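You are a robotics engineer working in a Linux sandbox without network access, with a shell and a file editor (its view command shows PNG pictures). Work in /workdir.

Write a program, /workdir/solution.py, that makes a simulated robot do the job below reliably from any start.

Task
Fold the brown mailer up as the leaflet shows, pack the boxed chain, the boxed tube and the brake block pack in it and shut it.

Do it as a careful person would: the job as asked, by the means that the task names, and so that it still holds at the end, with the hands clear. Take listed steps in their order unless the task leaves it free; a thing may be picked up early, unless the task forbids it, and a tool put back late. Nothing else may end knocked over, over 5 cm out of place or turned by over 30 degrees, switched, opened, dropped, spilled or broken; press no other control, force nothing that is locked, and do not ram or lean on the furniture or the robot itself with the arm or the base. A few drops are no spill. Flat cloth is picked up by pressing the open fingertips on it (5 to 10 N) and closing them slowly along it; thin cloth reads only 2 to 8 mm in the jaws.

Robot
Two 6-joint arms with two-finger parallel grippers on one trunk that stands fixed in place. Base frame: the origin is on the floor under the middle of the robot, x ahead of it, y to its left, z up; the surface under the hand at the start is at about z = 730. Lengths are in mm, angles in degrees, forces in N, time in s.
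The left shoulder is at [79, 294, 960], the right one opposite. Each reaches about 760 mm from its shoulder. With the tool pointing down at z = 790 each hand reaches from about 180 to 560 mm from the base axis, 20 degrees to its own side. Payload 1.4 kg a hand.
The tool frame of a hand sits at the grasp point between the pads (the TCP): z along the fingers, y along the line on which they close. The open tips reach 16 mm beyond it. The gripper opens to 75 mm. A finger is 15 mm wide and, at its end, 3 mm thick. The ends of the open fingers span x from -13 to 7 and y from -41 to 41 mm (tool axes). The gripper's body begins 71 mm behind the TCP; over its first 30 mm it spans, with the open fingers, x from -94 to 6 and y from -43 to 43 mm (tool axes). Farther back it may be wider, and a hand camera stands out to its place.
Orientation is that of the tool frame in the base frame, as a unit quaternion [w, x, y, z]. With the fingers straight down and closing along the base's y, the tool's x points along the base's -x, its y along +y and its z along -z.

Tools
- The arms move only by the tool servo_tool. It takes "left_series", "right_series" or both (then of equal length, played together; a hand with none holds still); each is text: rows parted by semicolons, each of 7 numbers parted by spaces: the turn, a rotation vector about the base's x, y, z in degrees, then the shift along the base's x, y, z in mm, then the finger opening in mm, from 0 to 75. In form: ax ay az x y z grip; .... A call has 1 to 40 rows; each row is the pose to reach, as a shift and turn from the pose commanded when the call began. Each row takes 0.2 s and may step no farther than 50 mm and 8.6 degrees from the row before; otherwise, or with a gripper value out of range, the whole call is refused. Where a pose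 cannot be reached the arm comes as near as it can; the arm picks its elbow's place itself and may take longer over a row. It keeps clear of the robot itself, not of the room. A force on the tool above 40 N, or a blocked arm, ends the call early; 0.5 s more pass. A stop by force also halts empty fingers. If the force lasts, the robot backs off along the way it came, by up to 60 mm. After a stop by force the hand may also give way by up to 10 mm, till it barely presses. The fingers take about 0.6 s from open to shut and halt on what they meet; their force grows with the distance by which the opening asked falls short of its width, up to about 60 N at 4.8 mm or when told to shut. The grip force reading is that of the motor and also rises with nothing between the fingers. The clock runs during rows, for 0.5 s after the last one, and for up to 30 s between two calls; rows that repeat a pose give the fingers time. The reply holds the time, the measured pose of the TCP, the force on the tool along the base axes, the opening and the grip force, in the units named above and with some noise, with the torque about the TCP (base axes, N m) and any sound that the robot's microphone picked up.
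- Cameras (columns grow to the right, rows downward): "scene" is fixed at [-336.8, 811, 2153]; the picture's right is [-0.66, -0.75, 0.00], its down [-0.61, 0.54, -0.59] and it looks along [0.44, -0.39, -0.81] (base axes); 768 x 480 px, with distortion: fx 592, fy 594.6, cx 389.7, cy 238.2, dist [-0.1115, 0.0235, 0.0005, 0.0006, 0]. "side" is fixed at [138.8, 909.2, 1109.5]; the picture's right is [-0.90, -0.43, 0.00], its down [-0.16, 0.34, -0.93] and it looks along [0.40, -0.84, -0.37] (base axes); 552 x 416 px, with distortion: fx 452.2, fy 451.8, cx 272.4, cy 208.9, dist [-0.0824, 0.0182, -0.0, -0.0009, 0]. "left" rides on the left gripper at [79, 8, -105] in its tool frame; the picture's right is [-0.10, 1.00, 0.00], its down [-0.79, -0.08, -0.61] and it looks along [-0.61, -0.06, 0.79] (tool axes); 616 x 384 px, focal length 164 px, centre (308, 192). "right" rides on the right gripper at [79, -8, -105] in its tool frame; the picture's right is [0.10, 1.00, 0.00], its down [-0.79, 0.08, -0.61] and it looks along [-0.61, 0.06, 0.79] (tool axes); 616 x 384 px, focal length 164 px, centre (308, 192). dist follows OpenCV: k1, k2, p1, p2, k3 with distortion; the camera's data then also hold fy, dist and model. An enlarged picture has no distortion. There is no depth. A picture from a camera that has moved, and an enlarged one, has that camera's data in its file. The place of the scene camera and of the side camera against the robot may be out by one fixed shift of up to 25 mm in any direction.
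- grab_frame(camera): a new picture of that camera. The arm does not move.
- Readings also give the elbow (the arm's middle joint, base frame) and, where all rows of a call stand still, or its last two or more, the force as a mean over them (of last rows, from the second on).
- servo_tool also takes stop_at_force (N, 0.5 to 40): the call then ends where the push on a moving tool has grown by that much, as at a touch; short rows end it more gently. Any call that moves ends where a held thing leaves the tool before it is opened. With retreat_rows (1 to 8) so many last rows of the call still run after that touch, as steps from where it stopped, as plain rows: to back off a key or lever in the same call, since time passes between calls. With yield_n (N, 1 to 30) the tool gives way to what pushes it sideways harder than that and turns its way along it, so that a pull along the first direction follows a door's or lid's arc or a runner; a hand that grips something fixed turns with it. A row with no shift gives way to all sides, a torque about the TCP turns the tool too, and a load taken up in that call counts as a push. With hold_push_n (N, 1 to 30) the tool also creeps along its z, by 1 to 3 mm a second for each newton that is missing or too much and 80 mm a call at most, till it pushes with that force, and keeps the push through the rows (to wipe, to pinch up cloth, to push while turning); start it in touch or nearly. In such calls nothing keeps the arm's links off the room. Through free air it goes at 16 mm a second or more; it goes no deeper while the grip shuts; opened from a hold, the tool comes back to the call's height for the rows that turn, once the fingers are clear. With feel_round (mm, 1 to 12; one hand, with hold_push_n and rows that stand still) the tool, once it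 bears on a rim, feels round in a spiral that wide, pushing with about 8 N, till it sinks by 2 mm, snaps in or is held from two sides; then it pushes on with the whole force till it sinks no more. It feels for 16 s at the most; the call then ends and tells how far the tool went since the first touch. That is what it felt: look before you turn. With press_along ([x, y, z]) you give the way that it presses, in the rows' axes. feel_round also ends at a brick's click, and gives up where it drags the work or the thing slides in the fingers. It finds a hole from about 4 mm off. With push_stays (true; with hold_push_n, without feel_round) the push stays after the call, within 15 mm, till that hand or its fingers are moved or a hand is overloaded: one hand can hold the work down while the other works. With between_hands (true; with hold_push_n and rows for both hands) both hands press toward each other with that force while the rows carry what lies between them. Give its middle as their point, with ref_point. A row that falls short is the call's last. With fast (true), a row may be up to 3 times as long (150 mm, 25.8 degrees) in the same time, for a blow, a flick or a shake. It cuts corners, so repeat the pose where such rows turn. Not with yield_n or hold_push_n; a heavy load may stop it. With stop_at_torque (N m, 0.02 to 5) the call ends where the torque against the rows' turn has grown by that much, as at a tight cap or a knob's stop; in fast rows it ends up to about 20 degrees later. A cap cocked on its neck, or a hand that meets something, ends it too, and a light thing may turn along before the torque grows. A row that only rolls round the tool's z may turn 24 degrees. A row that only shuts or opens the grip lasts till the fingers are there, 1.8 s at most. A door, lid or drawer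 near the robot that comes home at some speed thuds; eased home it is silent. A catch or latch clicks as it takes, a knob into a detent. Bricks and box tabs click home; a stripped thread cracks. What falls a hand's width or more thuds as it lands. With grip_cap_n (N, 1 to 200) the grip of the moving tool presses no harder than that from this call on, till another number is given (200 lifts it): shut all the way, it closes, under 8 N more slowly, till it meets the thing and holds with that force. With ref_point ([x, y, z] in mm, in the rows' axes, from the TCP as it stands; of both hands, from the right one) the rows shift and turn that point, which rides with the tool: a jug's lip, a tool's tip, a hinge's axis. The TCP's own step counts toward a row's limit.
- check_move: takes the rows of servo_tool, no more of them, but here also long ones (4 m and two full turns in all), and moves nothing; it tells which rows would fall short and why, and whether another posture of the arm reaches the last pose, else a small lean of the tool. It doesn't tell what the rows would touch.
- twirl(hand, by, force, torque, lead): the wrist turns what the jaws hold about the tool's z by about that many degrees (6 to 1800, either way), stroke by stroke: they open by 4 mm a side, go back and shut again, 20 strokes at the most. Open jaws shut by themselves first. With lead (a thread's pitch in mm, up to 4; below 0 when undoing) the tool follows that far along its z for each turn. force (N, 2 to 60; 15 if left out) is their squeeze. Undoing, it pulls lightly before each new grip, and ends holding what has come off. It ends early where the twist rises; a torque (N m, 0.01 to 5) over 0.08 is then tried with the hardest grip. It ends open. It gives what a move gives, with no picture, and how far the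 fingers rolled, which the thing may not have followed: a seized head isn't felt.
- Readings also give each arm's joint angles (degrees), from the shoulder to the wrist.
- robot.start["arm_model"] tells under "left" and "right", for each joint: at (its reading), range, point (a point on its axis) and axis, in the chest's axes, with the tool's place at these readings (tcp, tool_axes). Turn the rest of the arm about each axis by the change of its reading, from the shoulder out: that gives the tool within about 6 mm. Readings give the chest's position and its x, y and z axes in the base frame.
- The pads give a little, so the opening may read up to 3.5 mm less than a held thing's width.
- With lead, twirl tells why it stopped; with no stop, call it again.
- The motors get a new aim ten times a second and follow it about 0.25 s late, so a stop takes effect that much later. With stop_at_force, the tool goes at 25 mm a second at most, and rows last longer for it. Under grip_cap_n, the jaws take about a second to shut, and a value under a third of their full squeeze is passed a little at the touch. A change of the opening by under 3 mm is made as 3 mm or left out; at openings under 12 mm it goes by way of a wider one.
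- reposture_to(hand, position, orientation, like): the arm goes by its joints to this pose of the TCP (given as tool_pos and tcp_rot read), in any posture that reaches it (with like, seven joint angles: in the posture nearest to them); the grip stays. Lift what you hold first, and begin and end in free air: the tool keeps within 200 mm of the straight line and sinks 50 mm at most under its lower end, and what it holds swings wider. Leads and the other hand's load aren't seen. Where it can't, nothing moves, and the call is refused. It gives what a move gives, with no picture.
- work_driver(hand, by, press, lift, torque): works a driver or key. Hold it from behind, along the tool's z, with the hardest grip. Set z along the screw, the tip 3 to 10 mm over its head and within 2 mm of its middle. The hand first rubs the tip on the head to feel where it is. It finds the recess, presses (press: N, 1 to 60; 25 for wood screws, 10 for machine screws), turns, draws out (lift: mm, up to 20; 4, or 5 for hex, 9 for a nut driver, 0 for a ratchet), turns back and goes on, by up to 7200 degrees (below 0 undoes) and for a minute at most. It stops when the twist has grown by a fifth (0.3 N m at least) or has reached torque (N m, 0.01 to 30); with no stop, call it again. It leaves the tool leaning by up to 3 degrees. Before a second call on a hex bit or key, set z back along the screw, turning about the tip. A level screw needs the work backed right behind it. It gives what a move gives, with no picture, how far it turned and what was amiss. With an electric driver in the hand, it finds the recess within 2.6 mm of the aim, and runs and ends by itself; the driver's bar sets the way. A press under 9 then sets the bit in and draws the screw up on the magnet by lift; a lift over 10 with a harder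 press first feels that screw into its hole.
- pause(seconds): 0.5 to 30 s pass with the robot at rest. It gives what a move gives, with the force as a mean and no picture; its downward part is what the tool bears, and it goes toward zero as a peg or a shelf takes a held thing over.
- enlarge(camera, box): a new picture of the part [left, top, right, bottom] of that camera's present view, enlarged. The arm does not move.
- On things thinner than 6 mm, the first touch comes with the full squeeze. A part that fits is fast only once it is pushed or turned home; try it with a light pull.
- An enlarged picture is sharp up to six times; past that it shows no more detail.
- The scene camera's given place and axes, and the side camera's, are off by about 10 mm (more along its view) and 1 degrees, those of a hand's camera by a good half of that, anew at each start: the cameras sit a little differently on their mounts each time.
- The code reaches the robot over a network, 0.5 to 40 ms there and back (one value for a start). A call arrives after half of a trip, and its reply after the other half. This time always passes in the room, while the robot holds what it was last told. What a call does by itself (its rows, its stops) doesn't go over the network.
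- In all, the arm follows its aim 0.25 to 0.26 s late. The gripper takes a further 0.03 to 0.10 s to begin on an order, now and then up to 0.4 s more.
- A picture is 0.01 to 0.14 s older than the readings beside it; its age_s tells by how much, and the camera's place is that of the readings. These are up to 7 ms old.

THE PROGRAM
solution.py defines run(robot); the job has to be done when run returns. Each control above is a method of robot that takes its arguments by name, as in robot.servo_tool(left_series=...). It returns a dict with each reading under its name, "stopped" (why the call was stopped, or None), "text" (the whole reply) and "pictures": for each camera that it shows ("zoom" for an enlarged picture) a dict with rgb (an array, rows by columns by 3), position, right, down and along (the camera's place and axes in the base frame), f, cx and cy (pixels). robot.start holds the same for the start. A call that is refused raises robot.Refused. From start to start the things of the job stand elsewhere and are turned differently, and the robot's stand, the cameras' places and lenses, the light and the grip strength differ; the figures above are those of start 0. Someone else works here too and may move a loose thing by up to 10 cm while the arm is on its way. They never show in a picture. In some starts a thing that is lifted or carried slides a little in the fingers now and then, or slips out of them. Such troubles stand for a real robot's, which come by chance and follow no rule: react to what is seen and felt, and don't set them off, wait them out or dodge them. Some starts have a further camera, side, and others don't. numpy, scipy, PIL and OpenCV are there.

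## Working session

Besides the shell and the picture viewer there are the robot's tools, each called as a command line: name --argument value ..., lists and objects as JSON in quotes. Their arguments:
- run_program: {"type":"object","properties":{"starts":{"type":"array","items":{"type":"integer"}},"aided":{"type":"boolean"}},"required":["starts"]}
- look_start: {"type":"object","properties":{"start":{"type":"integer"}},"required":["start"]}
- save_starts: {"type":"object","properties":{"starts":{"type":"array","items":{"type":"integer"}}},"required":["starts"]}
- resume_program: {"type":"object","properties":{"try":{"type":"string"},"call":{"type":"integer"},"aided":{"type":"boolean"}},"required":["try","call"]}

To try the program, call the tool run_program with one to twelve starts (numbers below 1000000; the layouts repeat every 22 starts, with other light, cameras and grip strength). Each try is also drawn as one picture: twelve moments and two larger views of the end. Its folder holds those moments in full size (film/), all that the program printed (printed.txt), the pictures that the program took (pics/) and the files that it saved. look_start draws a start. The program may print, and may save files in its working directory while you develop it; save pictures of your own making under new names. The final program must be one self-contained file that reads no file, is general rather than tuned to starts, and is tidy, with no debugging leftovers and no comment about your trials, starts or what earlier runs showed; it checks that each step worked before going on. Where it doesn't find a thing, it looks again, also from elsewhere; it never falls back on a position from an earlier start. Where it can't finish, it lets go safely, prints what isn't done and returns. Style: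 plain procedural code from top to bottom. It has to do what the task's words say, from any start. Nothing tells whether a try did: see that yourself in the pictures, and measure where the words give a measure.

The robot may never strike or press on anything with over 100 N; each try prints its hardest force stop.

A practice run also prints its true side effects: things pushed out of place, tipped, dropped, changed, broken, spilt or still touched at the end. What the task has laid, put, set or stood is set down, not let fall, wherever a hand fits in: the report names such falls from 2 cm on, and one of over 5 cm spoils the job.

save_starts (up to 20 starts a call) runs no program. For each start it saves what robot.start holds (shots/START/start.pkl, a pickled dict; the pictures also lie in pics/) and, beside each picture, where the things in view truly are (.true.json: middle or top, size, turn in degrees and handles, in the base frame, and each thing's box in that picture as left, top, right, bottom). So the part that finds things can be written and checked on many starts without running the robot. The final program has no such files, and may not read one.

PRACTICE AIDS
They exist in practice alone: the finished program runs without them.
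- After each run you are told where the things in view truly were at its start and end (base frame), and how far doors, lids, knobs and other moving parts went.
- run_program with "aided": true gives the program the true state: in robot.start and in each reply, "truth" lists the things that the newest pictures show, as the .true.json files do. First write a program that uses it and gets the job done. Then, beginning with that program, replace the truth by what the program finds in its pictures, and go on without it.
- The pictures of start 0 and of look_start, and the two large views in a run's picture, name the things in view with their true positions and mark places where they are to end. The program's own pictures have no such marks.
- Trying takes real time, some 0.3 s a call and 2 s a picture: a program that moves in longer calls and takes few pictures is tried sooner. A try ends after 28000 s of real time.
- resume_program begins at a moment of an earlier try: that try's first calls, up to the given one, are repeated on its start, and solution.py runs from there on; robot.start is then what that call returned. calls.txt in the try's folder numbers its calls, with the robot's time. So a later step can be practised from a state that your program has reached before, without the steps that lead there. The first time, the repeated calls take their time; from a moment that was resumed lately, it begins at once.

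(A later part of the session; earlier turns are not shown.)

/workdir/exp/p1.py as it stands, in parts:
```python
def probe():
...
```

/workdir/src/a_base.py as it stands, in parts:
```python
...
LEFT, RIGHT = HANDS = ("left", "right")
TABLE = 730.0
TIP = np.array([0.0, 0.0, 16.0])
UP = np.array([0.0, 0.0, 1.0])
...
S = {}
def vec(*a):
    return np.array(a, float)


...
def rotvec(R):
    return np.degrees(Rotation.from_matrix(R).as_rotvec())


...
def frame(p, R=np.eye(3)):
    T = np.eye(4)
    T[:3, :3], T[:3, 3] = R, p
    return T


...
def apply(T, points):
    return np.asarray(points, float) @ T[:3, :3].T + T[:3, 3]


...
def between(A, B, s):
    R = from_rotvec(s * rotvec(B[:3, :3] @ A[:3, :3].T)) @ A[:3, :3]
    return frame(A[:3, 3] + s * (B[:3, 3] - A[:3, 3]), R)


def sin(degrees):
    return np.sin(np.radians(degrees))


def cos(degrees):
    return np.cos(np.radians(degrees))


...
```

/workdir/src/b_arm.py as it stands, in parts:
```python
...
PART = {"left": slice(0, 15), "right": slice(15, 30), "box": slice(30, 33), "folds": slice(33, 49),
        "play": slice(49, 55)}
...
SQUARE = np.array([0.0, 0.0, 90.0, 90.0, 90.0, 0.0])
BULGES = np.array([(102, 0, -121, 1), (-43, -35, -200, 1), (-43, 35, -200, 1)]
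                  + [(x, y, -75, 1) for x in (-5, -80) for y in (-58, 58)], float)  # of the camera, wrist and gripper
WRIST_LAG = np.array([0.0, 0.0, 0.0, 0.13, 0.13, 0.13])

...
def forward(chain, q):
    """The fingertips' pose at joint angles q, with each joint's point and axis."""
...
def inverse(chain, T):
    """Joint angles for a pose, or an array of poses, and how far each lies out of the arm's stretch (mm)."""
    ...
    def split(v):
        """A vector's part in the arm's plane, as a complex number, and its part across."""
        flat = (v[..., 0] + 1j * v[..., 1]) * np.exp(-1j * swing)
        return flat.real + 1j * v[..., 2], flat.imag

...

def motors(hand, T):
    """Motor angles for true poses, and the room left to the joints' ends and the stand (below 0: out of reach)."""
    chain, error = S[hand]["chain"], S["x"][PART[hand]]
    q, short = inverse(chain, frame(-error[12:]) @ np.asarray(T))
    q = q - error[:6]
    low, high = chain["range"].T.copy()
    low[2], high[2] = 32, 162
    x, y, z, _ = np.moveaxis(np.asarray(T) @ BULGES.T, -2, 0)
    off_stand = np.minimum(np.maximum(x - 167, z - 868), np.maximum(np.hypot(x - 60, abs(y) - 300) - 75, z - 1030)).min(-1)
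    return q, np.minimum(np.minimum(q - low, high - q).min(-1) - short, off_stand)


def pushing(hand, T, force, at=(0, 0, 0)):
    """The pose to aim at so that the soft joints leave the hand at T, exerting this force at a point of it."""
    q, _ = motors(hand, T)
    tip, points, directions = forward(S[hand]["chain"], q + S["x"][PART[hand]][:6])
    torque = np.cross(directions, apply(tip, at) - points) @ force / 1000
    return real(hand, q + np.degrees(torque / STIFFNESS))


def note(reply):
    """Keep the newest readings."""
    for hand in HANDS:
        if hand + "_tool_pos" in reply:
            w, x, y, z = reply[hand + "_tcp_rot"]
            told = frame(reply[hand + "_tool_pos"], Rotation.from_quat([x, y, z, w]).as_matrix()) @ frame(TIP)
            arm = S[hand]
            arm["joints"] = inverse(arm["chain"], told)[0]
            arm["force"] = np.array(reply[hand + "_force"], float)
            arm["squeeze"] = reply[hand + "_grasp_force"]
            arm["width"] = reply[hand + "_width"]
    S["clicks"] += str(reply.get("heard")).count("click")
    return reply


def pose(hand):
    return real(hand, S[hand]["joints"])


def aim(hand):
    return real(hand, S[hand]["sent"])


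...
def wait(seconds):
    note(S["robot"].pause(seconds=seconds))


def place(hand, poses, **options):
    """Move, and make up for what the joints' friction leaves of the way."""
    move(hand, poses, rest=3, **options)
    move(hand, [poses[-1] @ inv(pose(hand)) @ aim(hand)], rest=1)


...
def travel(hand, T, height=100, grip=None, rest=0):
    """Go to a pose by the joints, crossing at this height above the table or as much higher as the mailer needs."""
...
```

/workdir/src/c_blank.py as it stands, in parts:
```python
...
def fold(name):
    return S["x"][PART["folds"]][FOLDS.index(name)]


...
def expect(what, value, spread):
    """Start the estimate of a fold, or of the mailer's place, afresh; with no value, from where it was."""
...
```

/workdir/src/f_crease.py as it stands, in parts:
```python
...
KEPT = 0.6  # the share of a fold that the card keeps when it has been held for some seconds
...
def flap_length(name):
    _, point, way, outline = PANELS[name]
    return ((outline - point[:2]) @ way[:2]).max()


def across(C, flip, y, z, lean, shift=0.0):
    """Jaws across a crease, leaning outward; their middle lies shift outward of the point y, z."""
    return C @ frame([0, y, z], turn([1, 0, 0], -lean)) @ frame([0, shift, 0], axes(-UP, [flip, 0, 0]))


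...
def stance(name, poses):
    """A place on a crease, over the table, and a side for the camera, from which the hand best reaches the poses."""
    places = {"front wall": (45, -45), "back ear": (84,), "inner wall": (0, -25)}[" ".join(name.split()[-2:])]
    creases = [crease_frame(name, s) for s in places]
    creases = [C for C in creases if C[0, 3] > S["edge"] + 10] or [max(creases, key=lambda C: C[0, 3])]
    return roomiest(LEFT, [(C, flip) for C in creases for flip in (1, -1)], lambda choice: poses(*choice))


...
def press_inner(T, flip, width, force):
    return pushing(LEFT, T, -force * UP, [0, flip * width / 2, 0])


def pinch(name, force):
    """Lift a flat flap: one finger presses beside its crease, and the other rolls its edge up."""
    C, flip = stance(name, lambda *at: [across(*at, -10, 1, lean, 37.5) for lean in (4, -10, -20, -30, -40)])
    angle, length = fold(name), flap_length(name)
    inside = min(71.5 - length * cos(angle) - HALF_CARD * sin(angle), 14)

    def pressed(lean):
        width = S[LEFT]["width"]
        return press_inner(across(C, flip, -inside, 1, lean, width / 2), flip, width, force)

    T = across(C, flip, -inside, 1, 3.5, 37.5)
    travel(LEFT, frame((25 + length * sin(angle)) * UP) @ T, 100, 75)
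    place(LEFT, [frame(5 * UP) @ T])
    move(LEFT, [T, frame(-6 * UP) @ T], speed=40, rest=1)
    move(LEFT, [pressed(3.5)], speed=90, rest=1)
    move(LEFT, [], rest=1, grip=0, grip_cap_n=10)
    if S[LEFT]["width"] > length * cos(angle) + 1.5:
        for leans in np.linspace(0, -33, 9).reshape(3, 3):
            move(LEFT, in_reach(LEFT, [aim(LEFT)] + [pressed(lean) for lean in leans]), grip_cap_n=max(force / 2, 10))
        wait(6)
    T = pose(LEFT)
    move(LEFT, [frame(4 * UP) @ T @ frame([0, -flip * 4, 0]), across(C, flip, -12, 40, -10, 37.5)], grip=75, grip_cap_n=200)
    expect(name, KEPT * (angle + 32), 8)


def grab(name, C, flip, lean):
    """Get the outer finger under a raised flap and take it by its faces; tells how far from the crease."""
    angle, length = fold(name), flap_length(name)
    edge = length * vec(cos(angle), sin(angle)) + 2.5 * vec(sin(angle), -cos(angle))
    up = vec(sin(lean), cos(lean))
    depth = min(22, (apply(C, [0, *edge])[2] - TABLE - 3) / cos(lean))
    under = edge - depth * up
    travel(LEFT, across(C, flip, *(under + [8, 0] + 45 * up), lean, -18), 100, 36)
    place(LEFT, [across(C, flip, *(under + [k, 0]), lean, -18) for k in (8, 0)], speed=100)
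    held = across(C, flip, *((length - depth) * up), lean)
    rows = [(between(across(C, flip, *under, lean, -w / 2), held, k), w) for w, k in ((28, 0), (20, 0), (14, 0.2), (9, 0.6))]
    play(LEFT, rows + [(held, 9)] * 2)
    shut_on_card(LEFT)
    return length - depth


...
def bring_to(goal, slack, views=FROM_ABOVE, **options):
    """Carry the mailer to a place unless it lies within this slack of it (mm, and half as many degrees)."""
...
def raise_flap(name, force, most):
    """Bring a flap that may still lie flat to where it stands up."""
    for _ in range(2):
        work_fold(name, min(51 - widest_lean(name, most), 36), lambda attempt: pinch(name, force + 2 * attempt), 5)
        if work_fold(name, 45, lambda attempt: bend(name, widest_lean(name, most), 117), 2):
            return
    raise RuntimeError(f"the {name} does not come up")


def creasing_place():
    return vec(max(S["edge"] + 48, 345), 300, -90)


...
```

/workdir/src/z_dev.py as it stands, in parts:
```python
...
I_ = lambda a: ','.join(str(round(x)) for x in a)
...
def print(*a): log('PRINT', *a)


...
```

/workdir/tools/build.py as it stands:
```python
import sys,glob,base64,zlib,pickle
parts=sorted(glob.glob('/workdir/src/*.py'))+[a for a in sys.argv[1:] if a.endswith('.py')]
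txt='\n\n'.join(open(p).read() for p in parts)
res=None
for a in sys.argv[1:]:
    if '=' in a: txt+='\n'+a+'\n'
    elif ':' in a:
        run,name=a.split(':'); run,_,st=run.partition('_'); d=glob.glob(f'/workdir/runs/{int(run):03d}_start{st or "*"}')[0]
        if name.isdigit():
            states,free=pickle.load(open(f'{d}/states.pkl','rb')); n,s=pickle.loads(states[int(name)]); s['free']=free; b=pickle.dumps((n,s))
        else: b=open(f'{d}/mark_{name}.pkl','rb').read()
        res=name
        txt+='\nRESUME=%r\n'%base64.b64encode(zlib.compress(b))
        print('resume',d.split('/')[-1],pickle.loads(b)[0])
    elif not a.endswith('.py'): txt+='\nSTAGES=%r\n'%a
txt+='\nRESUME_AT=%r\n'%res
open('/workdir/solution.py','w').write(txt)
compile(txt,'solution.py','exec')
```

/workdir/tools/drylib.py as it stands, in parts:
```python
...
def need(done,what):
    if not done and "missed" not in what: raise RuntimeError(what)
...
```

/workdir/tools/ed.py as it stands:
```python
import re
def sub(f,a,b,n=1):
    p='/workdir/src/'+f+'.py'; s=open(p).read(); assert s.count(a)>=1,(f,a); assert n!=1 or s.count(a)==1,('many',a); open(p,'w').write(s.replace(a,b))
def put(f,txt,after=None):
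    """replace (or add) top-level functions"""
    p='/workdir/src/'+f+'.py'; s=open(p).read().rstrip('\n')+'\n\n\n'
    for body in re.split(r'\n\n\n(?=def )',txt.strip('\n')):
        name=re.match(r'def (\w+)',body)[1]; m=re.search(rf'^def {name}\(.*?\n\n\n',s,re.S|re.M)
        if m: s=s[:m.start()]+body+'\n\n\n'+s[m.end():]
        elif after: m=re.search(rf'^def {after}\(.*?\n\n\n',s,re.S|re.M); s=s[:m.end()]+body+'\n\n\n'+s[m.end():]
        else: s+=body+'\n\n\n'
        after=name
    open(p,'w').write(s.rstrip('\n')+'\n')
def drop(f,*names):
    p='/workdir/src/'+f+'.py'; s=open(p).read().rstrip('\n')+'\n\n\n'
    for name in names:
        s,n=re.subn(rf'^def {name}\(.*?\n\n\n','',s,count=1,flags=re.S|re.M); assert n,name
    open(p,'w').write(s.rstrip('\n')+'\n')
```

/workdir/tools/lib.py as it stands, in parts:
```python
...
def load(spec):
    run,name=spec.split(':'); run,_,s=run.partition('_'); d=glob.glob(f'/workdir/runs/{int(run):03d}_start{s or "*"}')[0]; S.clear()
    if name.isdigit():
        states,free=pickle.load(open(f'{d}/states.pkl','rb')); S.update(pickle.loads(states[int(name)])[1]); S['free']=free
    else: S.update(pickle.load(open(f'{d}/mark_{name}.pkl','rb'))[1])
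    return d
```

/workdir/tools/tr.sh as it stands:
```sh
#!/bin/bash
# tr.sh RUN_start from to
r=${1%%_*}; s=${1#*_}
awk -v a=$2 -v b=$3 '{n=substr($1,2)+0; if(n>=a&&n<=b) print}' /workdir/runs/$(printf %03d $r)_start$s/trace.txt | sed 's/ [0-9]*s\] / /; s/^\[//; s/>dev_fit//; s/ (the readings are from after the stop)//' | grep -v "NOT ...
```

```bash
cd /workdir; cat > tools/j.py <<'E'
import sys,pickle,glob,numpy as np
np.set_printoptions(precision=0,suppress=True,linewidth=200)
r,s=sys.argv[1].split('_'); d=glob.glob(f'/workdir/runs/{int(r):03d}_start{s}')[0]
C=pickle.load(open(d+'/calls.pkl','rb')); base=min(pickle.load(open(d+'/states.pkl','rb'))[0]); h=sys.argv[2]
for n in sys.argv[3:]:
    name,kw,r=C[int(n)-1-base]
    print(n,name,np.array(r[h+'_tool_pos']),np.array(r[h+'_joint angles']),np.array(r[h+'_force']),r[h+'_torque'],np.array(r[h+'_elbow']))
E
python3 tools/j.py 83_18 left 82 83 84 87 88 89 90 92; python3 tools/j.py 83_3 left 55 56 79 80 82 95; python3 tools/j.py 83_8 left 79 80 90 91 120 292;  python3 tools/j.py 83_0 left 225;  python3 tools/j.py 83_3 left 356; python3 - <<'E'
import pickle,numpy as np
s=pickle.load(open('/workdir/shots/0/start.pkl','rb')); print(s['arm_model']['left']['range'],s['arm_model']['left']['at'])
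E
```

```text
82 servo_tool [469. 255. 756.] [ -8.  45.   0. 104.  17.  61.  27.] [ 1. -6. 26.] [0.47, 0.14, 0.04] [ 265.  327. 1147.]
83 pause [473. 252. 760.] [ -8.  45.   0. 104.  16.  60.  27.] [4. 1. 5.] [0.3, 0.22, -0.05] [ 264.  327. 1148.]
84 servo_tool [500. 205. 827.] [ 2. 43.  0. 86. 39. 70. 36.] [-8.  0.  1.] [-0.07, -0.09, -0.08] [ 259.  294. 1154.]
87 servo_tool [434. 122. 834.] [23. 54.  0. 60. 76. 96. 56.] [-1.  0.  2.] [-0.03, 0.14, -0.01] [ 276.  209. 1114.]
88 servo_tool [426. 145. 788.] [21. 53.  0. 73. 64. 96. 54.] [-1. -1. -3.] [-0.05, 0.04, 0.08] [ 276.  219. 1119.]
89 servo_tool [412. 182. 772.] [ 20.  57.   0.  72.  68. 105.  53.] [-8.  3.  1.] [-0.09, -0.06, 0.0] [ 286.  217. 1105.]
90 servo_tool [421. 157. 808.] [20. 49.  0. 76. 65. 97. 53.] [ 8. -3. -2.] [0.01, 0.01, 0.06] [ 266.  227. 1134.]
92 servo_tool [440. 125. 835.] [19. 45.  0. 76. 60. 89. 54.] [ 4. -2. -3.] [0.08, 0.05, -0.02] [ 254.  232. 1148.]
55 servo_tool [336.  51. 758.] [ 44.  56.   0.  76.  64.  80. -61.] [-4.  1. 24.] [-0.2, -0.84, -0.15] [ 233.  135. 1107.]
56 servo_tool [340.  49. 764.] [ 41.  70.   0.  52.  86.  75. -63.] [ 8. -6.  4.] [-0.14, -0.21, 0.01] [ 262.  123. 1050.]
79 servo_tool [343.  51. 756.] [ 43.  58.   0.  74.  65.  80. -62.] [-2. -1. 31.] [-0.14, -0.68, -0.25] [ 238.  134. 1101.]
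80 servo_tool [356.  42. 763.] [ 40.  72.   0.  47.  86.  75. -63.] [ 6. -5.  6.] [-0.13, -0.34, 0.01] [ 266.  124. 1043.]
82 servo_tool [353.  40. 765.] [ 41.  72.   0.  47.  86.  75. -59.] [-18.  12.  11.] [-1.21, -1.67, 0.07] [ 265.  124. 1044.]
95 servo_tool [373.  36. 754.] [ 40.  71.   0.  49.  80.  77. -57.] [-1.  0. 32.] [-0.29, -0.88, -0.2] [ 267.  127. 1046.]
79 servo_tool [271.  55. 746.] [ 52.  38.   0. 111.  29.  92. -14.] [11.  2. 30.] [-0.06, 0.85, 0.2] [ 173.  156. 1168.]
80 servo_tool [274.  53. 749.] [ 52.  38.   0. 111.  29.  92. -14.] [ 5. -4.  9.] [0.0, 0.15, 0.03] [ 172.  157. 1169.]
90 servo_tool [243. 145. 745.] [ 46.  27.   0. 133.  19.  93. -19.] [ 3.  0. 32.] [-0.67, 0.91, 0.15] [ 158.  199. 1195.]
91 servo_tool [246. 141. 747.] [ 45.  26.   0. 134.  19.  92. -20.] [ 3.  1. 19.] [-0.31, 0.55, 0.06] [ 156.  203. 1197.]
120 servo_tool [239.  38. 831.] [ 68.  25.   0. 112.  40. 115.   5.] [0. 2. 3.] [0.0, 0.08, 0.08] [ 110.  177. 1199.]
292 servo_tool [316. 209. 825.] [ 41.   1.   0. 153.   2. 138.  63.] [-0. -1. -4.] [0.03, -0.12, -0.02] [  80.  283. 1224.]
225 servo_tool [317. 210. 827.] [ 39.   1.   0. 150.   7. 135.  58.] [ 1. -0. -3.] [0.01, -0.11, 0.06] [  80.  283. 1224.]
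356 servo_tool [310. 214. 829.] [ 44.   1.   0. 155.   2. 144.  67.] [ 0.  0. -5.] [-0.02, -0.1, 0.06] [  78.  283. 1224.]
[[-148.0, 173.0], [-88.0, 118.0], [0.0, 0.0], [2.0, 175.0], [-88.0, 88.0], [2.0, 178.0], [-118.0, 118.0]] [17.9, 16.14, 0.0, 94.3, 69.1, 90.55, 17.36]
```

```bash
cd /workdir; tools/tr.sh 83_3 194 270 | grep -v back_off;  echo; tools/tr.sh 83_0 137 166
```

```text
194 take>shut_on_card l @-1,-66,39 z20,3 F0,-3,1 w2.5 g57 M355,306,-87 FW=87
195 crease_sides>tip_over l @89,-59,112 z-46,3 F2,0,6 w2.5 g57 M365,250,-77,t66 BW=4 FW=92 ROW=62
196 tip_over>wait l @89,-59,111 z-46,3 F-3,-3,4 w2.5 g57 ROW=63
197 crease_sides>tip_over l @-2,-66,39 z20,2 F3,3,4 w2.5 g57 M357,306,-87 BW=-0 FW=86 RFE=89 ROW=33
198 tip_over>release l @-2,-65,39 z20,2 F0,-1,1 w2.5 g57 M357,307,-87
199 tip_over>release l @-2,-65,39 z20,3 F-1,0,1 w29.4 g0 FW=78
200 tip_over>release l @-18,-63,79 z19,3 F0,1,-2 w29.4 g0
201 look>travel l @1,-9,160 z0,10 F-1,0,0 w75.0 g0 RBE=23
202 fit look l ok 86/110:0.18 err-9,0,-1 RBE=22 ROW=34 RLW=21
202 fit look l ok 102/127:0.20 err-9,0,-1 ROW=32 RIW=2 RLW=23
203 grab>travel l @-151,80,55 z30,-1 F3,-4,1 w35.9 g0
204 grab>place l @-122,82,9 z30,-1 F0,-1,-2 w35.9 g0
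205 grab>place l @-121,84,12 z30,-1 F0,0,-3 w35.9 g0
206 STOPPED grab>keep stopped in row 6 (left hand): the held thing left the tool; the commanded pose is now the measured one
206 bend>grab l @-112,83,31 z31,-1 F0,0,-1 w12.0 g0 M353,284,-88,t1 LBE=29
207 bend>grab l @-111,83,31 z31,-1 F1,-2,-2 w8.2 g0 M353,279,-88 LBE=22 LOW=30
208 grab>shut_on_card l @-112,83,31 z30,-1 F0,0,-1 w0.0 g43
208 PRINT left back ear: the fingers missed the card
213 look>travel l @1,-11,160 z0,9 F-1,6,1 w75.0 g0 ROW=32
214 fit look l ok 65/123:0.06 104/124:0.35 err-10,0,-1 RLW=10
214 fit look l ok 109/130:0.35 err-10,0,-1 LBE=26 RLW=8
215 grab>travel l @-148,83,56 z30,-1 F1,-1,2 w35.9 g0
216 grab>place l @-120,83,11 z30,-1 F-5,9,-3 w35.9 g0 M352,279,-88
217 grab>place l @-119,83,13 z30,-1 F-5,8,-3 w35.9 g0 M352,278,-88 LBE=23
218 STOPPED grab>keep stopped in row 6 (left hand): the held thing left the tool; the commanded pose is now the measured one
218 bend>grab l @-112,84,27 z30,-1 F-1,1,0 w9.4 g0 M351,256,-90,t1 LBE=28
219 bend>grab l @-112,85,28 z30,0 F-2,3,-2 w9.4 g0 M352,255,-90,t1
220 grab>shut_on_card l @-111,85,28 z30,0 F0,-3,-1 w0.0 g40 M351,253,-90 LBE=22
220 PRINT left back ear: the fingers missed the card
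225 look>travel l @0,-11,160 z0,9 F0,6,0 w75.0 g0
226 fit look l ok 63/121:0.01 102/125:0.29 err-10,0,0
226 fit look l ok 107/131:0.29 err-10,0,0
227 grab>travel l @-150,80,56 z30,-1 F1,-2,2 w35.9 g0
228 grab>place l @-120,82,11 z30,-1 F-3,6,-2 w35.9 g0 M351,252,-90
229 grab>place l @-120,84,12 z30,-1 F0,-2,-2 w35.9 g0
230 STOPPED grab>keep stopped in row 6 (left hand): the held thing left the tool; the commanded pose is now the measured one
230 bend>grab l @-111,83,28 z30,-1 F0,-1,0 w8.8 g0 M348,231,-90,t2 LBE=31
231 bend>grab l @-112,85,28 z30,0 F1,-3,-2 w8.8 g0 M349,231,-91,t1 LBE=30
232 grab>shut_on_card l @-104,84,36 z32,0 F0,0,3 w2.1 g57 M350,232,-90 LBE=52 LOW=29
233 raise_flap>bend l @-83,83,40 z-28,-1 F1,-6,11 w1.9 g57 M347,264,-90 BW=0 LBE=119
234 bend>wait l @-83,83,40 z-28,-1 F1,-5,11 w1.9 g57 BW=-0
235 raise_flap>bend l @-114,83,43 z15,-1 F-5,-2,20 w1.9 g57 M348,263,-90 LBE=76
236 bend>release l @-115,83,45 z14,-1 F0,-2,3 w1.9 g56 M348,262,-90
237 bend>release l @-115,84,43 z14,-1 F2,-8,1 w29.8 g0 LBE=70
238 bend>release l @-126,86,82 z14,-1 F0,1,-3 w29.8 g0
239 look>travel l @0,-11,159 z0,10 F0,6,1 w74.8 g0 ROW=31
240 fit look l ok 93/114:0.32 err-10,0,0 LBE=70
240 fit look l ok 101/124:0.33 err-10,0,0
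241 overfold>travel l @-95,82,74 z-3,-1 F1,-5,0 w74.8 g0
242 overfold>place l @-85,85,9 z-3,0 F0,-6,3 w74.8 g0
243 overfold>place l @-84,86,8 z-3,-1 F-1,-1,2 w74.8 g0
244 crease_sides>overfold l @-63,89,4 z-23,0 F-2,5,12 w26.0 g0 M348,264,-90 LBE=150
245 overfold>wait l @-63,89,4 z-23,0 F-3,5,12 w26.0 g0
246 crease_sides>overfold l @-95,85,77 z-11,0 F0,0,-4 w74.8 g0 M347,262,-90 LBE=89
247 look>travel l @-1,-11,160 z0,9 F0,5,2 w74.8 g0
248 fit look l ok 93/114:0.33 err-10,-1,-1 LBE=92
248 fit look l ok 98/119:0.33 err-10,-1,-1 LBE=90
249 take>travel l @46,-74,83 z-20,-1 F-1,-1,1 w30.0 g0
250 take>place l @32,-74,38 z-19,0 F2,1,0 w30.0 g0
251 take>place l @30,-70,38 z-20,0 F-1,-4,2 w30.0 g0
252 take>shut_on_card l @29,-67,38 z-20,0 F4,2,1 w2.3 g57 M342,263,-90 FW=89
253 bring_to>carry l @-7,-53,46 z-20,-1 F3,2,-3 w2.3 g57 M356,299,-89,t3 BW=1 FW=87
254 carry>place l @-8,-52,40 z-20,0 F-1,-3,3 w2.3 g57 M357,301,-89,t1 FW=88
255 carry>place l @-9,-51,39 z-20,0 F-1,-4,3 w2.3 g57 M358,301,-89,t1 BW=0 FW=89
256 carry>release l @30,-60,40 z-20,0 F0,-2,0 w2.3 g57
257 carry>release l @30,-60,40 z-20,0 F0,1,0 w30.4 g0 M358,301,-89 BW=-0 FW=78
258 carry>release l @45,-56,79 z-20,0 F0,2,-3 w30.4 g0
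259 look>travel l @0,-9,159 z0,10 F0,1,-3 w74.8 g0
260 fit look l ok 100/121:0.23 err-11,0,-1
261 grab>travel l @152,79,55 z-30,-2 F-1,-1,2 w35.7 g0
262 grab>place l @122,80,10 z-30,-1 F6,9,-3 w35.7 g0
263 grab>place l @122,85,12 z-30,0 F0,-1,-1 w35.7 g0
264 STOPPED grab>keep stopped in row 6 (left hand): the held thing left the tool; the commanded pose is now the measured one
264 bend>grab l @113,84,30 z-30,-1 F1,1,0 w12.0 g0 M354,322,-88,t1 RBE=30
265 bend>grab l @111,83,31 z-30,-1 F3,6,-3 w8.2 g0 M353,327,-88 RBE=23
266 grab>shut_on_card l @112,82,31 z-30,-1 F4,6,-2 w0.0 g43
266 PRINT right back ear: the fingers missed the card

137 take>place l @0,-71,37 z20,2 F-1,-4,2 w30.3 g0
138 take>shut_on_card l @1,-67,38 z20,2 F-1,-1,1 w2.5 g60 M336,309,-86 FW=87
139 crease_sides>tip_over l @88,-61,113 z-46,2 F-5,-4,5 w2.5 g60 M344,251,-76,t67 BW=5 FW=92 RIW=2 ROW=62 RWT=2
140 tip_over>wait l @88,-61,113 z-46,2 F-4,-3,6 w2.5 g60
141 crease_sides>tip_over l @-1,-70,38 z20,2 F-1,3,1 w2.5 g60 M333,309,-87 BW=-0 FW=87 RFE=88 RIW=1 ROW=33 RWT=1
142 tip_over>release l @-1,-70,38 z20,2 F0,4,-1 w2.5 g60
143 tip_over>release l @-1,-71,38 z20,2 F-1,5,-3 w30.6 g0 FW=79
144 tip_over>release l @-19,-69,79 z20,3 F1,1,-3 w30.6 g0
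145 look>travel l @0,-9,161 z1,10 F0,-5,-3 w74.9 g0 RBE=24
146 fit look l ok 87/104:0.30 err-4,0,1 RBE=25 ROW=34 RLW=11
146 fit look l ok 100/122:0.30 err-4,0,1 RWT=2 RIW=2 RLW=9
147 grab>travel l @-153,82,55 z30,-2 F1,0,2 w35.9 g0
148 grab>place l @-126,83,11 z29,-1 F-7,6,2 w36.0 g0
149 grab>place l @-119,85,12 z30,-1 F-3,4,-1 w35.9 g0
150 STOPPED grab>keep stopped in row 5 (left hand): the held thing left the tool; the commanded pose is now the measured one
150 bend>grab l @-116,84,24 z31,-1 F2,-3,0 w9.0 g2 M333,300,-85 FW=78 LBE=40
151 bend>grab l @-111,83,30 z31,-1 F-4,7,-3 w8.8 g1 M332,296,-85,t2
152 grab>shut_on_card l @-110,84,32 z31,-1 F2,-3,0 w2.3 g28 M331,305,-86 BW=0 LBE=58 LFE=88 LOW=30
153 raise_flap>bend l @-77,84,34 z-26,-1 F-2,-7,4 w2.3 g27 M329,307,-87 BW=-0 LBE=116
154 bend>wait l @-77,84,34 z-26,-1 F-1,-7,3 w2.3 g27
155 raise_flap>bend l @-106,85,35 z16,-1 F2,-4,2 w2.3 g28 M332,309,-86 BW=0 LBE=74
156 bend>release l @-106,85,35 z16,-1 F0,-1,0 w2.3 g28
157 bend>release l @-106,85,35 z16,-1 F0,-2,0 w30.3 g0 LBE=68
158 bend>release l @-117,86,75 z16,-1 F0,0,-4 w30.3 g0
159 look>travel l @1,-11,160 z0,9 F0,1,-2 w74.8 g0 ROW=32
160 fit look l ok 94/113:0.34 err-4,1,1 LBE=70 RLW=7
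160 fit look l ok 102/122:0.35 err-4,1,1
161 overfold>travel l @-94,83,77 z-2,-1 F0,-4,2 w74.8 g0
162 overfold>place l @-83,85,9 z-3,-1 F-1,-5,2 w74.8 g0
163 overfold>place l @-84,82,6 z-3,-1 F1,-3,0 w74.8 g0
164 crease_sides>overfold l @-60,85,6 z-22,0 F-2,-5,17 w25.9 g0 M332,311,-86 LBE=155
165 overfold>wait l @-60,85,6 z-22,0 F-2,-4,18 w25.9 g0
166 crease_sides>overfold l @-95,84,77 z-11,0 F1,0,-3 w75.0 g0 BW=-0 LBE=93
```

```bash
cd /workdir; grep -l check_move exp/*.py tools/*.py old/* 2>/dev/null; for d in runs/*; do n=$(grep -c check_move $d/calls.txt); [ $n -gt 0 ] && echo $d $n $(ls $d | grep -v "png\|txt\|film\|pics"|head -5); done; ls tools; grep -h "robot's body" runs/*/log.txt | grep NOTE | wc -l
```

```text
exp/p1.py
runs/003_start0 1 solution.py
runs/079_start1 81 calls.pkl look0004.pkl look0006.pkl look0008.pkl look0011.pkl
runs/079_start13 81 calls.pkl look0005.pkl look0007.pkl look0009.pkl look0012.pkl
runs/079_start8 81 calls.pkl look0005.pkl look0007.pkl look0009.pkl look0012.pkl
build.py
d1.py
dry.py
drylib.py
ed.py
f1.py
f2.py
f3.py
f4.py
g.sh
g1.py
g2.py
g3.py
g4.py
g5.py
gap.py
geo.py
j.py
l.sh
last.sh
lay.py
lib.py
model.py
mont.py
rect.py
show.py
t1.py
t10.py
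t2.py
t3.py
t4.py
t5.py
t6.py
t7.py
t8.py
t9.py
tr.sh
16
```

View /workdir/start0/pics/000_side.png

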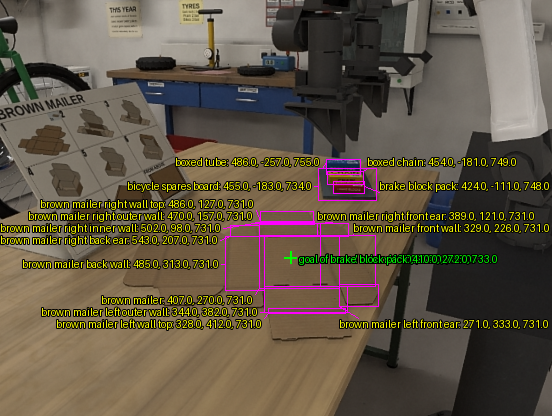

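```bash
cd /workdir; cat exp/p1.py; cat tools/lib.py | head -40; ls runs/079_start1 | grep -v look; cat > /tmp/a.py <<'E'
exec(open('/workdir/tools/lib.py').read())
import glob
for f in sorted(glob.glob('/workdir/runs/*/calls.pkl')):
    for name,kw,r in pickle.load(open(f,'rb')):
        for k in r:
            if name=='servo_tool' and 'out of reach' in k and "robot's body" in str(r[k]):
                h=k.split()[0]; w,x,y,z=r[h+'_tcp_rot']; T=frame(r[h+'_tool_pos'],Rotation.from_quat([x,y,z,w]).as_matrix())@frame(TIP)
                print(f.split('/')[-2],h[0],' '.join(I_(p[:3]) for p in (T@BULGES.T).T))
E
python3 /tmp/a.py
```

```text
def probe():
    out=[]; travel(L,frame([400,250,830],DOWN))
    start=forward(S[L]['chain'],S[L]['sent'])[0]@frame(-TIP)
    for y in (300,130,0):
      for z in (735,790,900):
        for tilt in (0,25,42):
          for roll in (0,90,-90):
            Ts=[frame([x,y,z],turn([0,1,0],-tilt)@turn(UP,roll)@DOWN) for x in range(400,150,-10)]
            rows=[[*rotvec(t[:3,:3]@start[:3,:3].T),*(t[:3,3]-start[:3,3]),40] for t in [T@frame(-TIP) for T in Ts]]
            try: r=S['robot'].check_move(left_series=';'.join(' '.join(f'{n:.2f}' for n in l) for l in rows)); out.append((y,z,tilt,roll,Ts,r['text']))
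            except Exception as e: log(e)
    pickle.dump(out,open('probe.pkl','wb'))
import glob,pickle,json,sys
for _p in sorted(glob.glob('/workdir/src/*.py')): exec(compile(open(_p).read(),_p,'exec'))
class FakeRobot:
    def __init__(s,n): s.start=pickle.load(open(f'/workdir/shots/{n}/start.pkl','rb'))
def truth_of(n):
    T={}
    for f in glob.glob(f'/workdir/shots/{n}/pics/*.true.json'):
        for t in json.load(open(f))['things']: T[t['name']]=t
    return T
def log(*a): print(*a)
import builtins; print=builtins.print
def load(spec):
    run,name=spec.split(':'); run,_,s=run.partition('_'); d=glob.glob(f'/workdir/runs/{int(run):03d}_start{s or "*"}')[0]; S.clear()
    if name.isdigit():
        states,free=pickle.load(open(f'{d}/states.pkl','rb')); S.update(pickle.loads(states[int(name)])[1]); S['free']=free
    else: S.update(pickle.load(open(f'{d}/mark_{name}.pkl','rb'))[1])
    return d
calls.pkl
calls.txt
film
film.png
log.txt
map.png
mark_probe.pkl
mark_survey.pkl
pics
printed.txt
probe.pkl
solution.py
states.pkl
trace.txt
007_start10 l 170,117,945 163,-36,1015 229,-17,1029 155,1,888 264,32,911 176,-71,888 285,-40,912
007_start10 l 170,119,825 150,-37,886 215,-21,908 157,7,761 264,34,797 176,-66,759 283,-39,795
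007_start10 l 170,119,825 150,-37,886 215,-21,908 157,7,761 264,34,797 176,-66,759 283,-39,795
007_start10 l 170,119,825 150,-37,886 215,-21,908 157,7,761 264,34,797 176,-66,759 283,-39,795
007_start10 l 170,119,825 150,-37,886 215,-21,908 157,7,761 264,34,797 176,-66,759 283,-39,795
007_start10 l 170,119,825 150,-37,886 215,-21,908 157,7,761 264,34,797 176,-66,759 283,-39,795
007_start10 l 171,120,828 145,-36,886 209,-22,910 157,9,762 263,33,802 175,-64,760 281,-40,801
007_start10 l 171,120,828 145,-36,886 209,-22,910 157,9,762 263,33,802 175,-64,760 281,-40,801
007_start10 l 166,121,843 161,-36,904 224,-15,924 161,9,779 266,44,813 185,-62,776 290,-27,810
007_start10 l 168,126,839 143,-33,889 207,-19,915 157,19,767 262,41,810 174,-54,762 280,-32,805
007_start10 l 168,126,839 143,-33,889 207,-19,915 157,19,767 262,41,810 174,-54,762 280,-32,805
007_start10 l 167,126,841 155,-33,898 219,-15,920 158,15,774 264,44,810 179,-57,770 285,-27,806
083_start0 l 189,138,819 240,121,979 206,182,982 310,138,868 253,239,872 354,160,925 297,262,928
083_start3 l 190,134,800 215,120,967 177,178,963 301,142,868 238,239,862 333,167,931 270,264,925
083_start8 l 150,116,918 155,-38,987 210,-7,1016 171,1,861 263,52,909 204,-66,867 296,-15,916
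083_start8 l 192,132,809 229,123,973 192,182,970 308,139,868 247,237,862 346,165,927 285,264,922
```

```bash
cd /workdir; cat > /tmp/a.py <<'E'
exec(open('/workdir/tools/lib.py').read())
import glob
D=[]
for s in (1,8,13):
    d=load(f'79_{s}:probe')
    for y,z,tilt,roll,Ts,text in pickle.load(open(d+'/probe.pkl','rb')):
        m=re.search(r'rows? (\d+)[^;]*?:([^;]*)',text)
        if m and "robot's body" in m[2]:
            i=int(m[1])-1; D.append((frame([5,0,0])@Ts[i],(s,y,z,tilt,roll)))
print(len(D)); E=[]
for f in sorted(glob.glob('/workdir/runs/083*/calls.pkl')):
    for name,kw,r in pickle.load(open(f,'rb')):
        for k in r:
            if name=='servo_tool' and 'out of reach' in k and "robot's body" in str(r[k]):
                h=k.split()[0]; w,x,y,z=r[h+'_tcp_rot']; E.append(frame(r[h+'_tool_pos'],Rotation.from_quat([x,y,z,w]).as_matrix())@frame(TIP))
def off(T,B):
    x, y, z, _ = np.moveaxis(np.asarray(T) @ B.T, -2, 0)
    return np.minimum(np.maximum(x - 167, z - 868), np.maximum(np.hypot(x - 60, abs(y) - 300) - 75, z - 1030)).min(-1)
Ts=np.array([T for T,_ in D])
res=[]
for a,b,c,a2,c2 in product((90,96,102),(0,15,25),(-110,-121,-132),(60,75,90),(-135,-145,-155,-165)):
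    B=np.vstack([[(p,y,q,1) for p,q in((a,c),(a2,c2)) for y in (8-b,8+b)],BULGES[1:]])
    o=off(Ts,B); e=off(E,B); res.append((np.abs(o).clip(0,20).mean()+np.abs(e).mean()*.5,(a,b,c,a2,c2),np.percentile(o,[5,25,50,75,95]),e))
for r in sorted(res,key=lambda r:r[0])[:5]: print(*r)
print(np.percentile(off(Ts,BULGES),[5,25,50,75,95]),off(E,BULGES))
E
python3 /tmp/a.py
```

```text
135
5.37662488780611 (102, 25, -132, 60, -135) [-15.7  -6.1  -1.    1.    4.1] [-1.2 -2.5  3.6  0.4]
5.37662488780611 (102, 25, -132, 60, -145) [-15.7  -6.1  -1.    1.    4.1] [-1.2 -2.5  3.6  0.4]
5.37662488780611 (102, 25, -132, 60, -155) [-15.7  -6.1  -1.    1.    4.1] [-1.2 -2.5  3.6  0.4]
5.37662488780611 (102, 25, -132, 75, -135) [-15.7  -6.1  -1.    1.    4.1] [-1.2 -2.5  3.6  0.4]
5.37662488780611 (102, 25, -132, 75, -145) [-15.7  -6.1  -1.    1.    4.1] [-1.2 -2.5  3.6  0.4]
[-13.6  -7.8   0.    3.5   5.1] [22.1 23.4  3.6 25.3]
```

```bash
cd /workdir; cat > /tmp/e.py <<'E'
exec(open('/workdir/tools/ed.py').read())
sub('b_arm','''BULGES = np.array([(102, 0, -121, 1), (-43, -35, -200, 1), (-43, 35, -200, 1)]
                  + [(x, y, -75, 1) for x in (-5, -80) for y in (-58, 58)], float)  # of the camera, wrist and gripper
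''','''BULGES = np.array([(x, s * y, z, 1.0) for x, y, z in ((102, 30, -132), (-43, 35, -200), (-5, 58, -75), (-80, 58, -75))
                   for s in (-1, 1)])  # of the camera, the wrist and the gripper
''')
put('b_arm','''
def off_stand(T):
    """How far the hand keeps from the robot's own stand in a pose, or an array of poses."""
    x, y, z, _ = np.moveaxis(np.asarray(T) @ BULGES.T, -2, 0)
    return np.minimum(np.maximum(x - 167, z - 868), np.maximum(np.hypot(x - 60, abs(y) - 300) - 75, z - 1030)).min(-1)
''','real')
put('b_arm','''
def motors(hand, T):
    """Motor angles for true poses, and the room left to the joints' ends and the stand (below 0: out of reach)."""
    chain, error = S[hand]["chain"], S["x"][PART[hand]]
    q, short = inverse(chain, frame(-error[12:]) @ np.asarray(T))
    q = q - error[:6]
    low, high = chain["range"].T.copy()
    low[2], high[2] = 32, 162
    return q, np.minimum(np.minimum(q - low, high - q).min(-1) - short, off_stand(T))


def note(reply):
    """Keep the newest readings; tells why the call ended early, if it did."""
    why = reply.get("stopped") or next((reply[key] for key in reply if "out of reach" in key), None)
    for hand in HANDS:
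        if hand + "_tool_pos" in reply:
            w, x, y, z = reply[hand + "_tcp_rot"]
            told = frame(reply[hand + "_tool_pos"], Rotation.from_quat([x, y, z, w]).as_matrix()) @ frame(TIP)
            arm = S[hand]
            arm["joints"] = inverse(arm["chain"], told)[0]
            arm["force"] = np.array(reply[hand + "_force"], float)
            arm["squeeze"] = reply[hand + "_grasp_force"]
            arm["width"] = reply[hand + "_width"]
            if why:
                arm["sent"] = arm["joints"]
    S["clicks"] += str(reply.get("heard")).count("click")
    return why


def play(hand, rows, **options):
    """Send rows of (pose, opening) to an arm."""
    arm, first = S[hand], 0
    joints, room = motors(hand, [frame(np.clip(5 - off_stand(T), 0, 25) * vec(1, 0, 1)) @ T for T, _ in rows])
    if room.min() < min(motors(hand, aim(hand))[1], 0) - 2:
        raise RuntimeError(f"the {hand} hand does not reach {rows[room.argmin()][0][:3, 3].round()}")
    while first < len(rows):
        start = forward(arm["chain"], arm["sent"])[0] @ frame(-TIP)
        path, lines = [arm["sent"], *joints[first:first + 40]], [np.zeros(7)]
        for i, (_, grip) in enumerate(rows[first:first + 40]):
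            lead = WRIST_LAG * (path[i + 2] - path[i]) / 0.4 if i + 2 < len(path) else 0
            tcp = forward(arm["chain"], path[i + 1] + lead)[0] @ frame(-TIP)
            lines.append([*rotvec(tcp[:3, :3] @ start[:3, :3].T), *(tcp[:3, 3] - start[:3, 3]), np.clip(grip, 0, 75)])
        series = {hand + "_series": ";".join(" ".join(f"{n:.3f}" for n in line) for line in lines[1:])}
        if (np.linalg.norm(np.diff(lines, axis=0)[:, :6].reshape(-1, 2, 3), axis=2) > [8.4, 49]).any():
            series["fast"] = True
        reply = S["robot"].servo_tool(**series, **options)
        arm.update(sent=path[-1], grip=lines[-1][6])
        why = note(reply)
        let_go = re.search(r"row (\\d+).*left the tool", str(why))
        need(not why or let_go and not arm["holding"], why)
        first += int(let_go[1]) if let_go else 40


def move(hand, poses, speed=150, grip=None, rest=0, **options):
    """Go through the poses in straight lines, and stay for some rows."""
    grip = S[hand]["grip"] if grip is None else grip
    rows, A = [], aim(hand)
    for B in poses:
        way = np.linalg.norm(B[:3, 3] - A[:3, 3]) / (0.2 * speed)
        swing = np.linalg.norm(rotvec(B[:3, :3] @ A[:3, :3].T)) / np.clip(speed / 15, 2.0, 6.0)
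        joints = np.abs(np.diff(motors(hand, [A, B])[0], axis=0)).max() / max(speed / 12, 4.0)
        n = max(1, int(np.ceil(max(way, swing, joints) - 1e-6)))
        rows += [(between(A, B, (i + 1) / n), grip) for i in range(n)]
        A = B
    play(hand, rows + [(A, grip)] * rest, **options)
''')
put('f_crease','''
def pinch(name, force):
    """Lift a flat flap: one finger presses beside its crease, and the other rolls its edge up."""
    C, flip = stance(name, lambda *at: [across(*at, -10, 1, lean, 37.5) for lean in (4, -10, -20, -30, -40)])
    angle, length = fold(name), flap_length(name)
    inside = min(71.5 - length * cos(angle) - 12 * sin(angle), 14)
    leans = [a for a in np.linspace(0, -32, 9) if a > -10 or motors(LEFT, across(C, flip, -inside, 1, a, 32))[1] > 9]

    def press(leans, rise, **options):
        """Roll the hand about its inner fingertip; tells how much higher to aim for the force to be right."""
        width = S[LEFT]["width"]
        poses = [press_inner(across(C, flip, -inside, rise, lean, width / 2), flip, width, force) for lean in leans]
        move(LEFT, poses, speed=65, **options)
        return rise + np.clip((S[LEFT]["force"][2] - force - 2) / 5, -1.5, 2.5)

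    T = across(C, flip, -inside, 1, 3.5, 37.5)
    travel(LEFT, frame((25 + length * sin(angle)) * UP + 6 * C[:3, 1]) @ T, 100, 75)
    place(LEFT, [frame(7 * UP + 6 * C[:3, 1]) @ T, frame(5 * UP) @ T])
    move(LEFT, [frame(-4 * UP) @ T], speed=40, rest=1)
    rise = press([3.5], 1 + np.clip((S[LEFT]["force"][2] - 10) / 4, 0, 5), rest=1)
    move(LEFT, [], rest=1, grip=0, grip_cap_n=10)
    if S[LEFT]["width"] > length * cos(angle) + 1.5:
        for part in np.array_split(leans, 3):
            rise = press(part, rise, grip_cap_n=max(force / 2, 10))
        wait(6)
    T = pose(LEFT)
    move(LEFT, [frame(4 * UP) @ T @ frame([0, -flip * 4, 0]), across(C, flip, -12, 40, -10, 37.5)], grip=75, grip_cap_n=200)
    expect(name, KEPT * (angle + 32), 8)


def grab(name, C, flip, lean):
    """Get the outer finger under a raised flap and take it by its faces; tells how far from the crease."""
    angle, length = fold(name), flap_length(name)
    edge = length * vec(cos(angle), sin(angle)) + 2.5 * vec(sin(angle), -cos(angle))
    up = vec(sin(lean), cos(lean))
    depth = min(22, (apply(C, [0, *edge])[2] - TABLE - 3) / cos(lean))
    under = edge - depth * up
    width = abs(depth * cos(lean + angle) / sin(lean + angle)) + 4
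    travel(LEFT, across(C, flip, *(under + [8, 0] + 45 * up), lean, -18), 100, 36)
    place(LEFT, [across(C, flip, *(under + [k, 0]), lean, -min(width / 2, 18)) for k in (5, 0)], speed=100)
    move(LEFT, [], grip=0, grip_cap_n=12, rest=1)
    held, start = across(C, flip, *((length - depth) * up), lean), aim(LEFT)
    for k in (0.5, 1):
        move(LEFT, [between(start, held, k)], speed=30, grip_cap_n=12)
    shut_on_card(LEFT)
    return length - depth


def shut_on_card(hand):
    move(hand, [], grip=0, grip_cap_n=200, rest=1)
    need(1 < S[hand]["width"] < 12, "the fingers missed the card")
    S[hand]["holding"] = True
''')
sub('f_crease','pinch(name, force + 2 * attempt), 5)','pinch(name, force), 5)')
E
python3 /tmp/e.py; cat > exp/x1.py <<'E'
def ears():
    for side in HANDS:
        ear = side + " back ear"
        bring_to(creasing_place(), 30)
        raise_flap(ear, 16, 30)
E
python3 tools/build.py exp/x1.py ears 83_3:202
```

```text
resume 083_start3 202
```

resume_program --try "083_start3" --call 202 --aided true

```text
start 3: the program ran to its end; ended at 497 s after 30 calls; force stops 2, the hardest at 71 N; side effects: none; picture: runs/084_start3/film.png
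truly, at the start (base frame, mm): brown mailer middle [404.0, -5.0, 731.0], turned -103.0 degrees; boxed chain middle [444.0, -348.0, 749.0], turned 108.0 degrees; brown mailer inside top [408.0, -6.0, 733.0], turned -103.0 degrees; boxed tube middle [366.0, -371.0, 755.0], turned 105.0 degrees; brake block pack middle [517.0, -326.0, 748.0], turned 107.0 degrees; brown mailer front wall middle [317.0, 15.0, 731.0], turned to 0.0 degrees (shut 90.0, open 0.0); brown mailer right front ear middle [290.0, -103.0, 731.0], turned to -0.0 degrees (shut 90.0, open 0.0); bicycle spares board middle [443.0, -348.0, 734.0], turned 107.0 degrees; brown mailer right inner wall middle [359.0, -196.0, 731.0], turned to 0.0 degrees (shut 90.0, open 0.0); brown mailer left front ear middle [346.0, 133.0, 731.0], turned to -0.0 degrees (shut 90.0, open 0.0); brown mailer right outer wall middle [374.0, -131.0, 731.0], turned to -0.0 degrees (shut 90.0, open 0.0); brown mailer right wall top middle [366.0, -164.0, 731.0], turned to 0.0 degrees (shut 90.0, open 0.0); brown mailer left outer wall middle [434.0, 120.0, 731.0], turned to -0.0 degrees (shut 90.0, open 0.0); brown mailer back wall middle [491.0, -26.0, 731.0], turned to -0.0 degrees (shut 90.0, open 0.0); brown mailer left wall top middle [441.0, 153.0, 731.0], turned to 0.0 degrees (shut 90.0, open 0.0); brown mailer right back ear middle [462.0, -144.0, 731.0], turned to 0.0 degrees (shut 90.0, open 0.0)
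truly, at the end (base frame, mm): brown mailer middle [362.0, 306.0, 732.0], turned -87.0 degrees; boxed chain middle [444.0, -348.0, 749.0], turned 108.0 degrees; brown mailer inside top [366.0, 306.0, 733.0], turned -87.0 degrees; boxed tube middle [366.0, -371.0, 755.0], turned 105.0 degrees; brake block pack middle [517.0, -326.0, 748.0], turned 107.0 degrees; brown mailer front wall middle [296.0, 303.0, 761.0], turned to 77.6 degrees (shut 90.0, open 0.0); brown mailer left front ear middle [318.0, 400.0, 766.0], turned to 88.2 degrees (shut 90.0, open 0.0); brown mailer right front ear middle [327.0, 209.0, 766.0], turned to 89.2 degrees (shut 90.0, open 0.0); brown mailer left outer wall middle [356.0, 431.0, 747.0], turned to 29.7 degrees (shut 90.0, open 0.0); brown mailer right outer wall middle [368.0, 182.0, 747.0], turned to 31.0 degrees (shut 90.0, open 0.0); brown mailer back wall middle [451.0, 311.0, 731.0], turned to 0.0 degrees (shut 90.0, open 0.0); brown mailer left wall top middle [354.0, 460.0, 764.0], turned to 1.0 degrees (shut 90.0, open 0.0); brown mailer left back ear middle [445.0, 415.0, 756.0], turned to 67.1 degrees (shut 90.0, open 0.0); brown mailer right wall top middle [369.0, 153.0, 765.0], turned to 1.0 degrees (shut 90.0, open 0.0); brown mailer right back ear middle [455.0, 205.0, 756.0], turned to 66.4 degrees (shut 90.0, open 0.0); brown mailer left inner wall middle [353.0, 489.0, 781.0], turned to 1.1 degrees (shut 90.0, open 0.0)
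truly, parts that move: brown mailer front wall turns from 90 (shut) to 0 (open) degrees: 0 at the start, 0 to 130.7 on the way, 77.6 at the end; brown mailer right front ear turns from 90 (shut) to 0 (open) degrees: -0 at the start, -0.4 to 150.6 on the way, 89.2 at the end; brown mailer right inner wall turns from 90 (shut) to 0 (open) degrees: 0 at the start, 0 to 1.3 on the way, 1 at the end; brown mailer left front ear turns from 90 (shut) to 0 (open) degrees: -0 at the start, -0.7 to 148.9 on the way, 88.2 at the end; brown mailer right outer wall turns from 90 (shut) to 0 (open) degrees: -0 at the start, -0 to 62.7 on the way, 31 at the end; brown mailer right wall top turns from 90 (shut) to 0 (open) degrees: 0 at the start, 0 to 1.5 on the way, 1 at the end; brown mailer left outer wall turns from 90 (shut) to 0 (open) degrees: -0 at the start, -0 to 59.9 on the way, 29.7 at the end; brown mailer back wall turns from 90 (shut) to 0 (open) degrees: -0 at the start, -1 to 4.2 on the way, 0 at the end
```

```bash
cd /workdir; tools/tr.sh 84_3 194 270
```

```text
203 grab>travel l @-151,80,55 z30,-1 F1,-3,2 w35.9 g0 M357,307,-87 FW=78 LBE=22 LFE=88 LOW=31 RBE=23 RFE=89 ROW=33
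204 grab>place l @-131,84,8 z30,-1 F4,-7,2 w35.9 g0
205 grab>place l @-129,84,7 z30,-1 F-4,4,1 w35.9 g0
206 bend>grab l @-123,84,12 z32,-1 F-3,3,4 w11.5 g15 M357,301,-87 LBE=30
207 bend>grab l @-115,83,21 z31,-1 F-1,3,0 w6.9 g7 M356,299,-87 LBE=44
208 bend>grab l @-111,84,30 z31,-1 F-5,9,-3 w2.7 g11 M356,305,-87 LBE=58
209 grab>shut_on_card l @-111,84,30 z31,-1 F-1,2,-3 w2.1 g58
210 raise_flap>bend l @-78,85,33 z-27,-1 F-1,-7,2 w2.1 g57 M353,306,-88,t1 LBE=115
211 bend>wait l @-78,85,33 z-27,-1 F-1,-8,1 w2.1 g57
212 raise_flap>bend l @-107,85,36 z16,0 F4,-8,2 w2.1 g57 M357,308,-87,t1 LBE=72
213 bend>release l @-108,86,37 z16,0 F3,-8,1 w2.1 g57 M358,309,-87,t1
214 bend>release l @-108,87,37 z16,0 F0,0,1 w30.0 g0 M358,309,-87 LBE=67 LOW=30
215 bend>release l @-121,89,75 z16,0 F-1,1,-3 w30.0 g0
216 look>travel l @0,-11,159 z0,10 F0,5,0 w75.0 g0 ROW=32
217 fit look l ok 99/119:0.28 err-9,0,-1 FW=76 LFE=90 LBE=70 LOW=31 LLW=5 RFE=90 RBE=22 ROW=32 RWT=2 RLW=21
217 fit look l ok 104/126:0.29 err-9,0,-1 LBE=68
218 grab>travel l @152,80,55 z-30,-1 F-1,-2,3 w35.9 g0
219 grab>place l @133,83,8 z-29,-1 F8,7,3 w35.9 g0
220 grab>place l @128,85,8 z-30,-1 F-2,-1,3 w35.9 g0
221 bend>grab l @120,84,13 z-32,-1 F-1,-1,4 w12.2 g7 M358,313,-87 RBE=34
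222 bend>grab l @110,83,24 z-33,-1 F5,7,-2 w2.5 g14 M359,312,-88 RBE=56
223 bend>grab l @110,83,31 z-31,-1 F6,9,-4 w2.5 g15 M358,308,-88,t2 RBE=57
224 grab>shut_on_card l @110,82,32 z-31,-1 F2,1,-4 w2.1 g57 M357,309,-88,t2
225 raise_flap>bend l @76,85,33 z26,0 F1,-4,1 w2.1 g57 M358,313,-87,t3 RBE=114
226 bend>wait l @76,85,33 z26,0 F1,2,1 w2.1 g56
227 raise_flap>bend l @106,86,36 z-16,0 F-1,-3,1 w2.1 g57 M361,306,-87,t2 RBE=72
228 bend>release l @106,86,36 z-16,0 F-3,-7,1 w2.1 g57 M362,306,-87,t2
229 bend>release l @106,87,36 z-16,0 F-2,-5,1 w30.0 g0 M362,306,-87 RBE=66 ROW=31
230 bend>release l @118,90,76 z-16,0 F0,1,-2 w30.0 g0
231 look>travel l @-2,-11,160 z0,10 F1,4,0 w75.0 g0
232 fit look l ok 105/125:0.22 err-10,1,-1 RBE=70
232 fit look l ok 111/132:0.24 err-10,1,-1 RBE=66
232 MARK ears real 804 M362,306,-87 FW=78 LBE=67 LFE=88 LOW=30 RBE=66 RFE=89 ROW=31
232 real time 804
```

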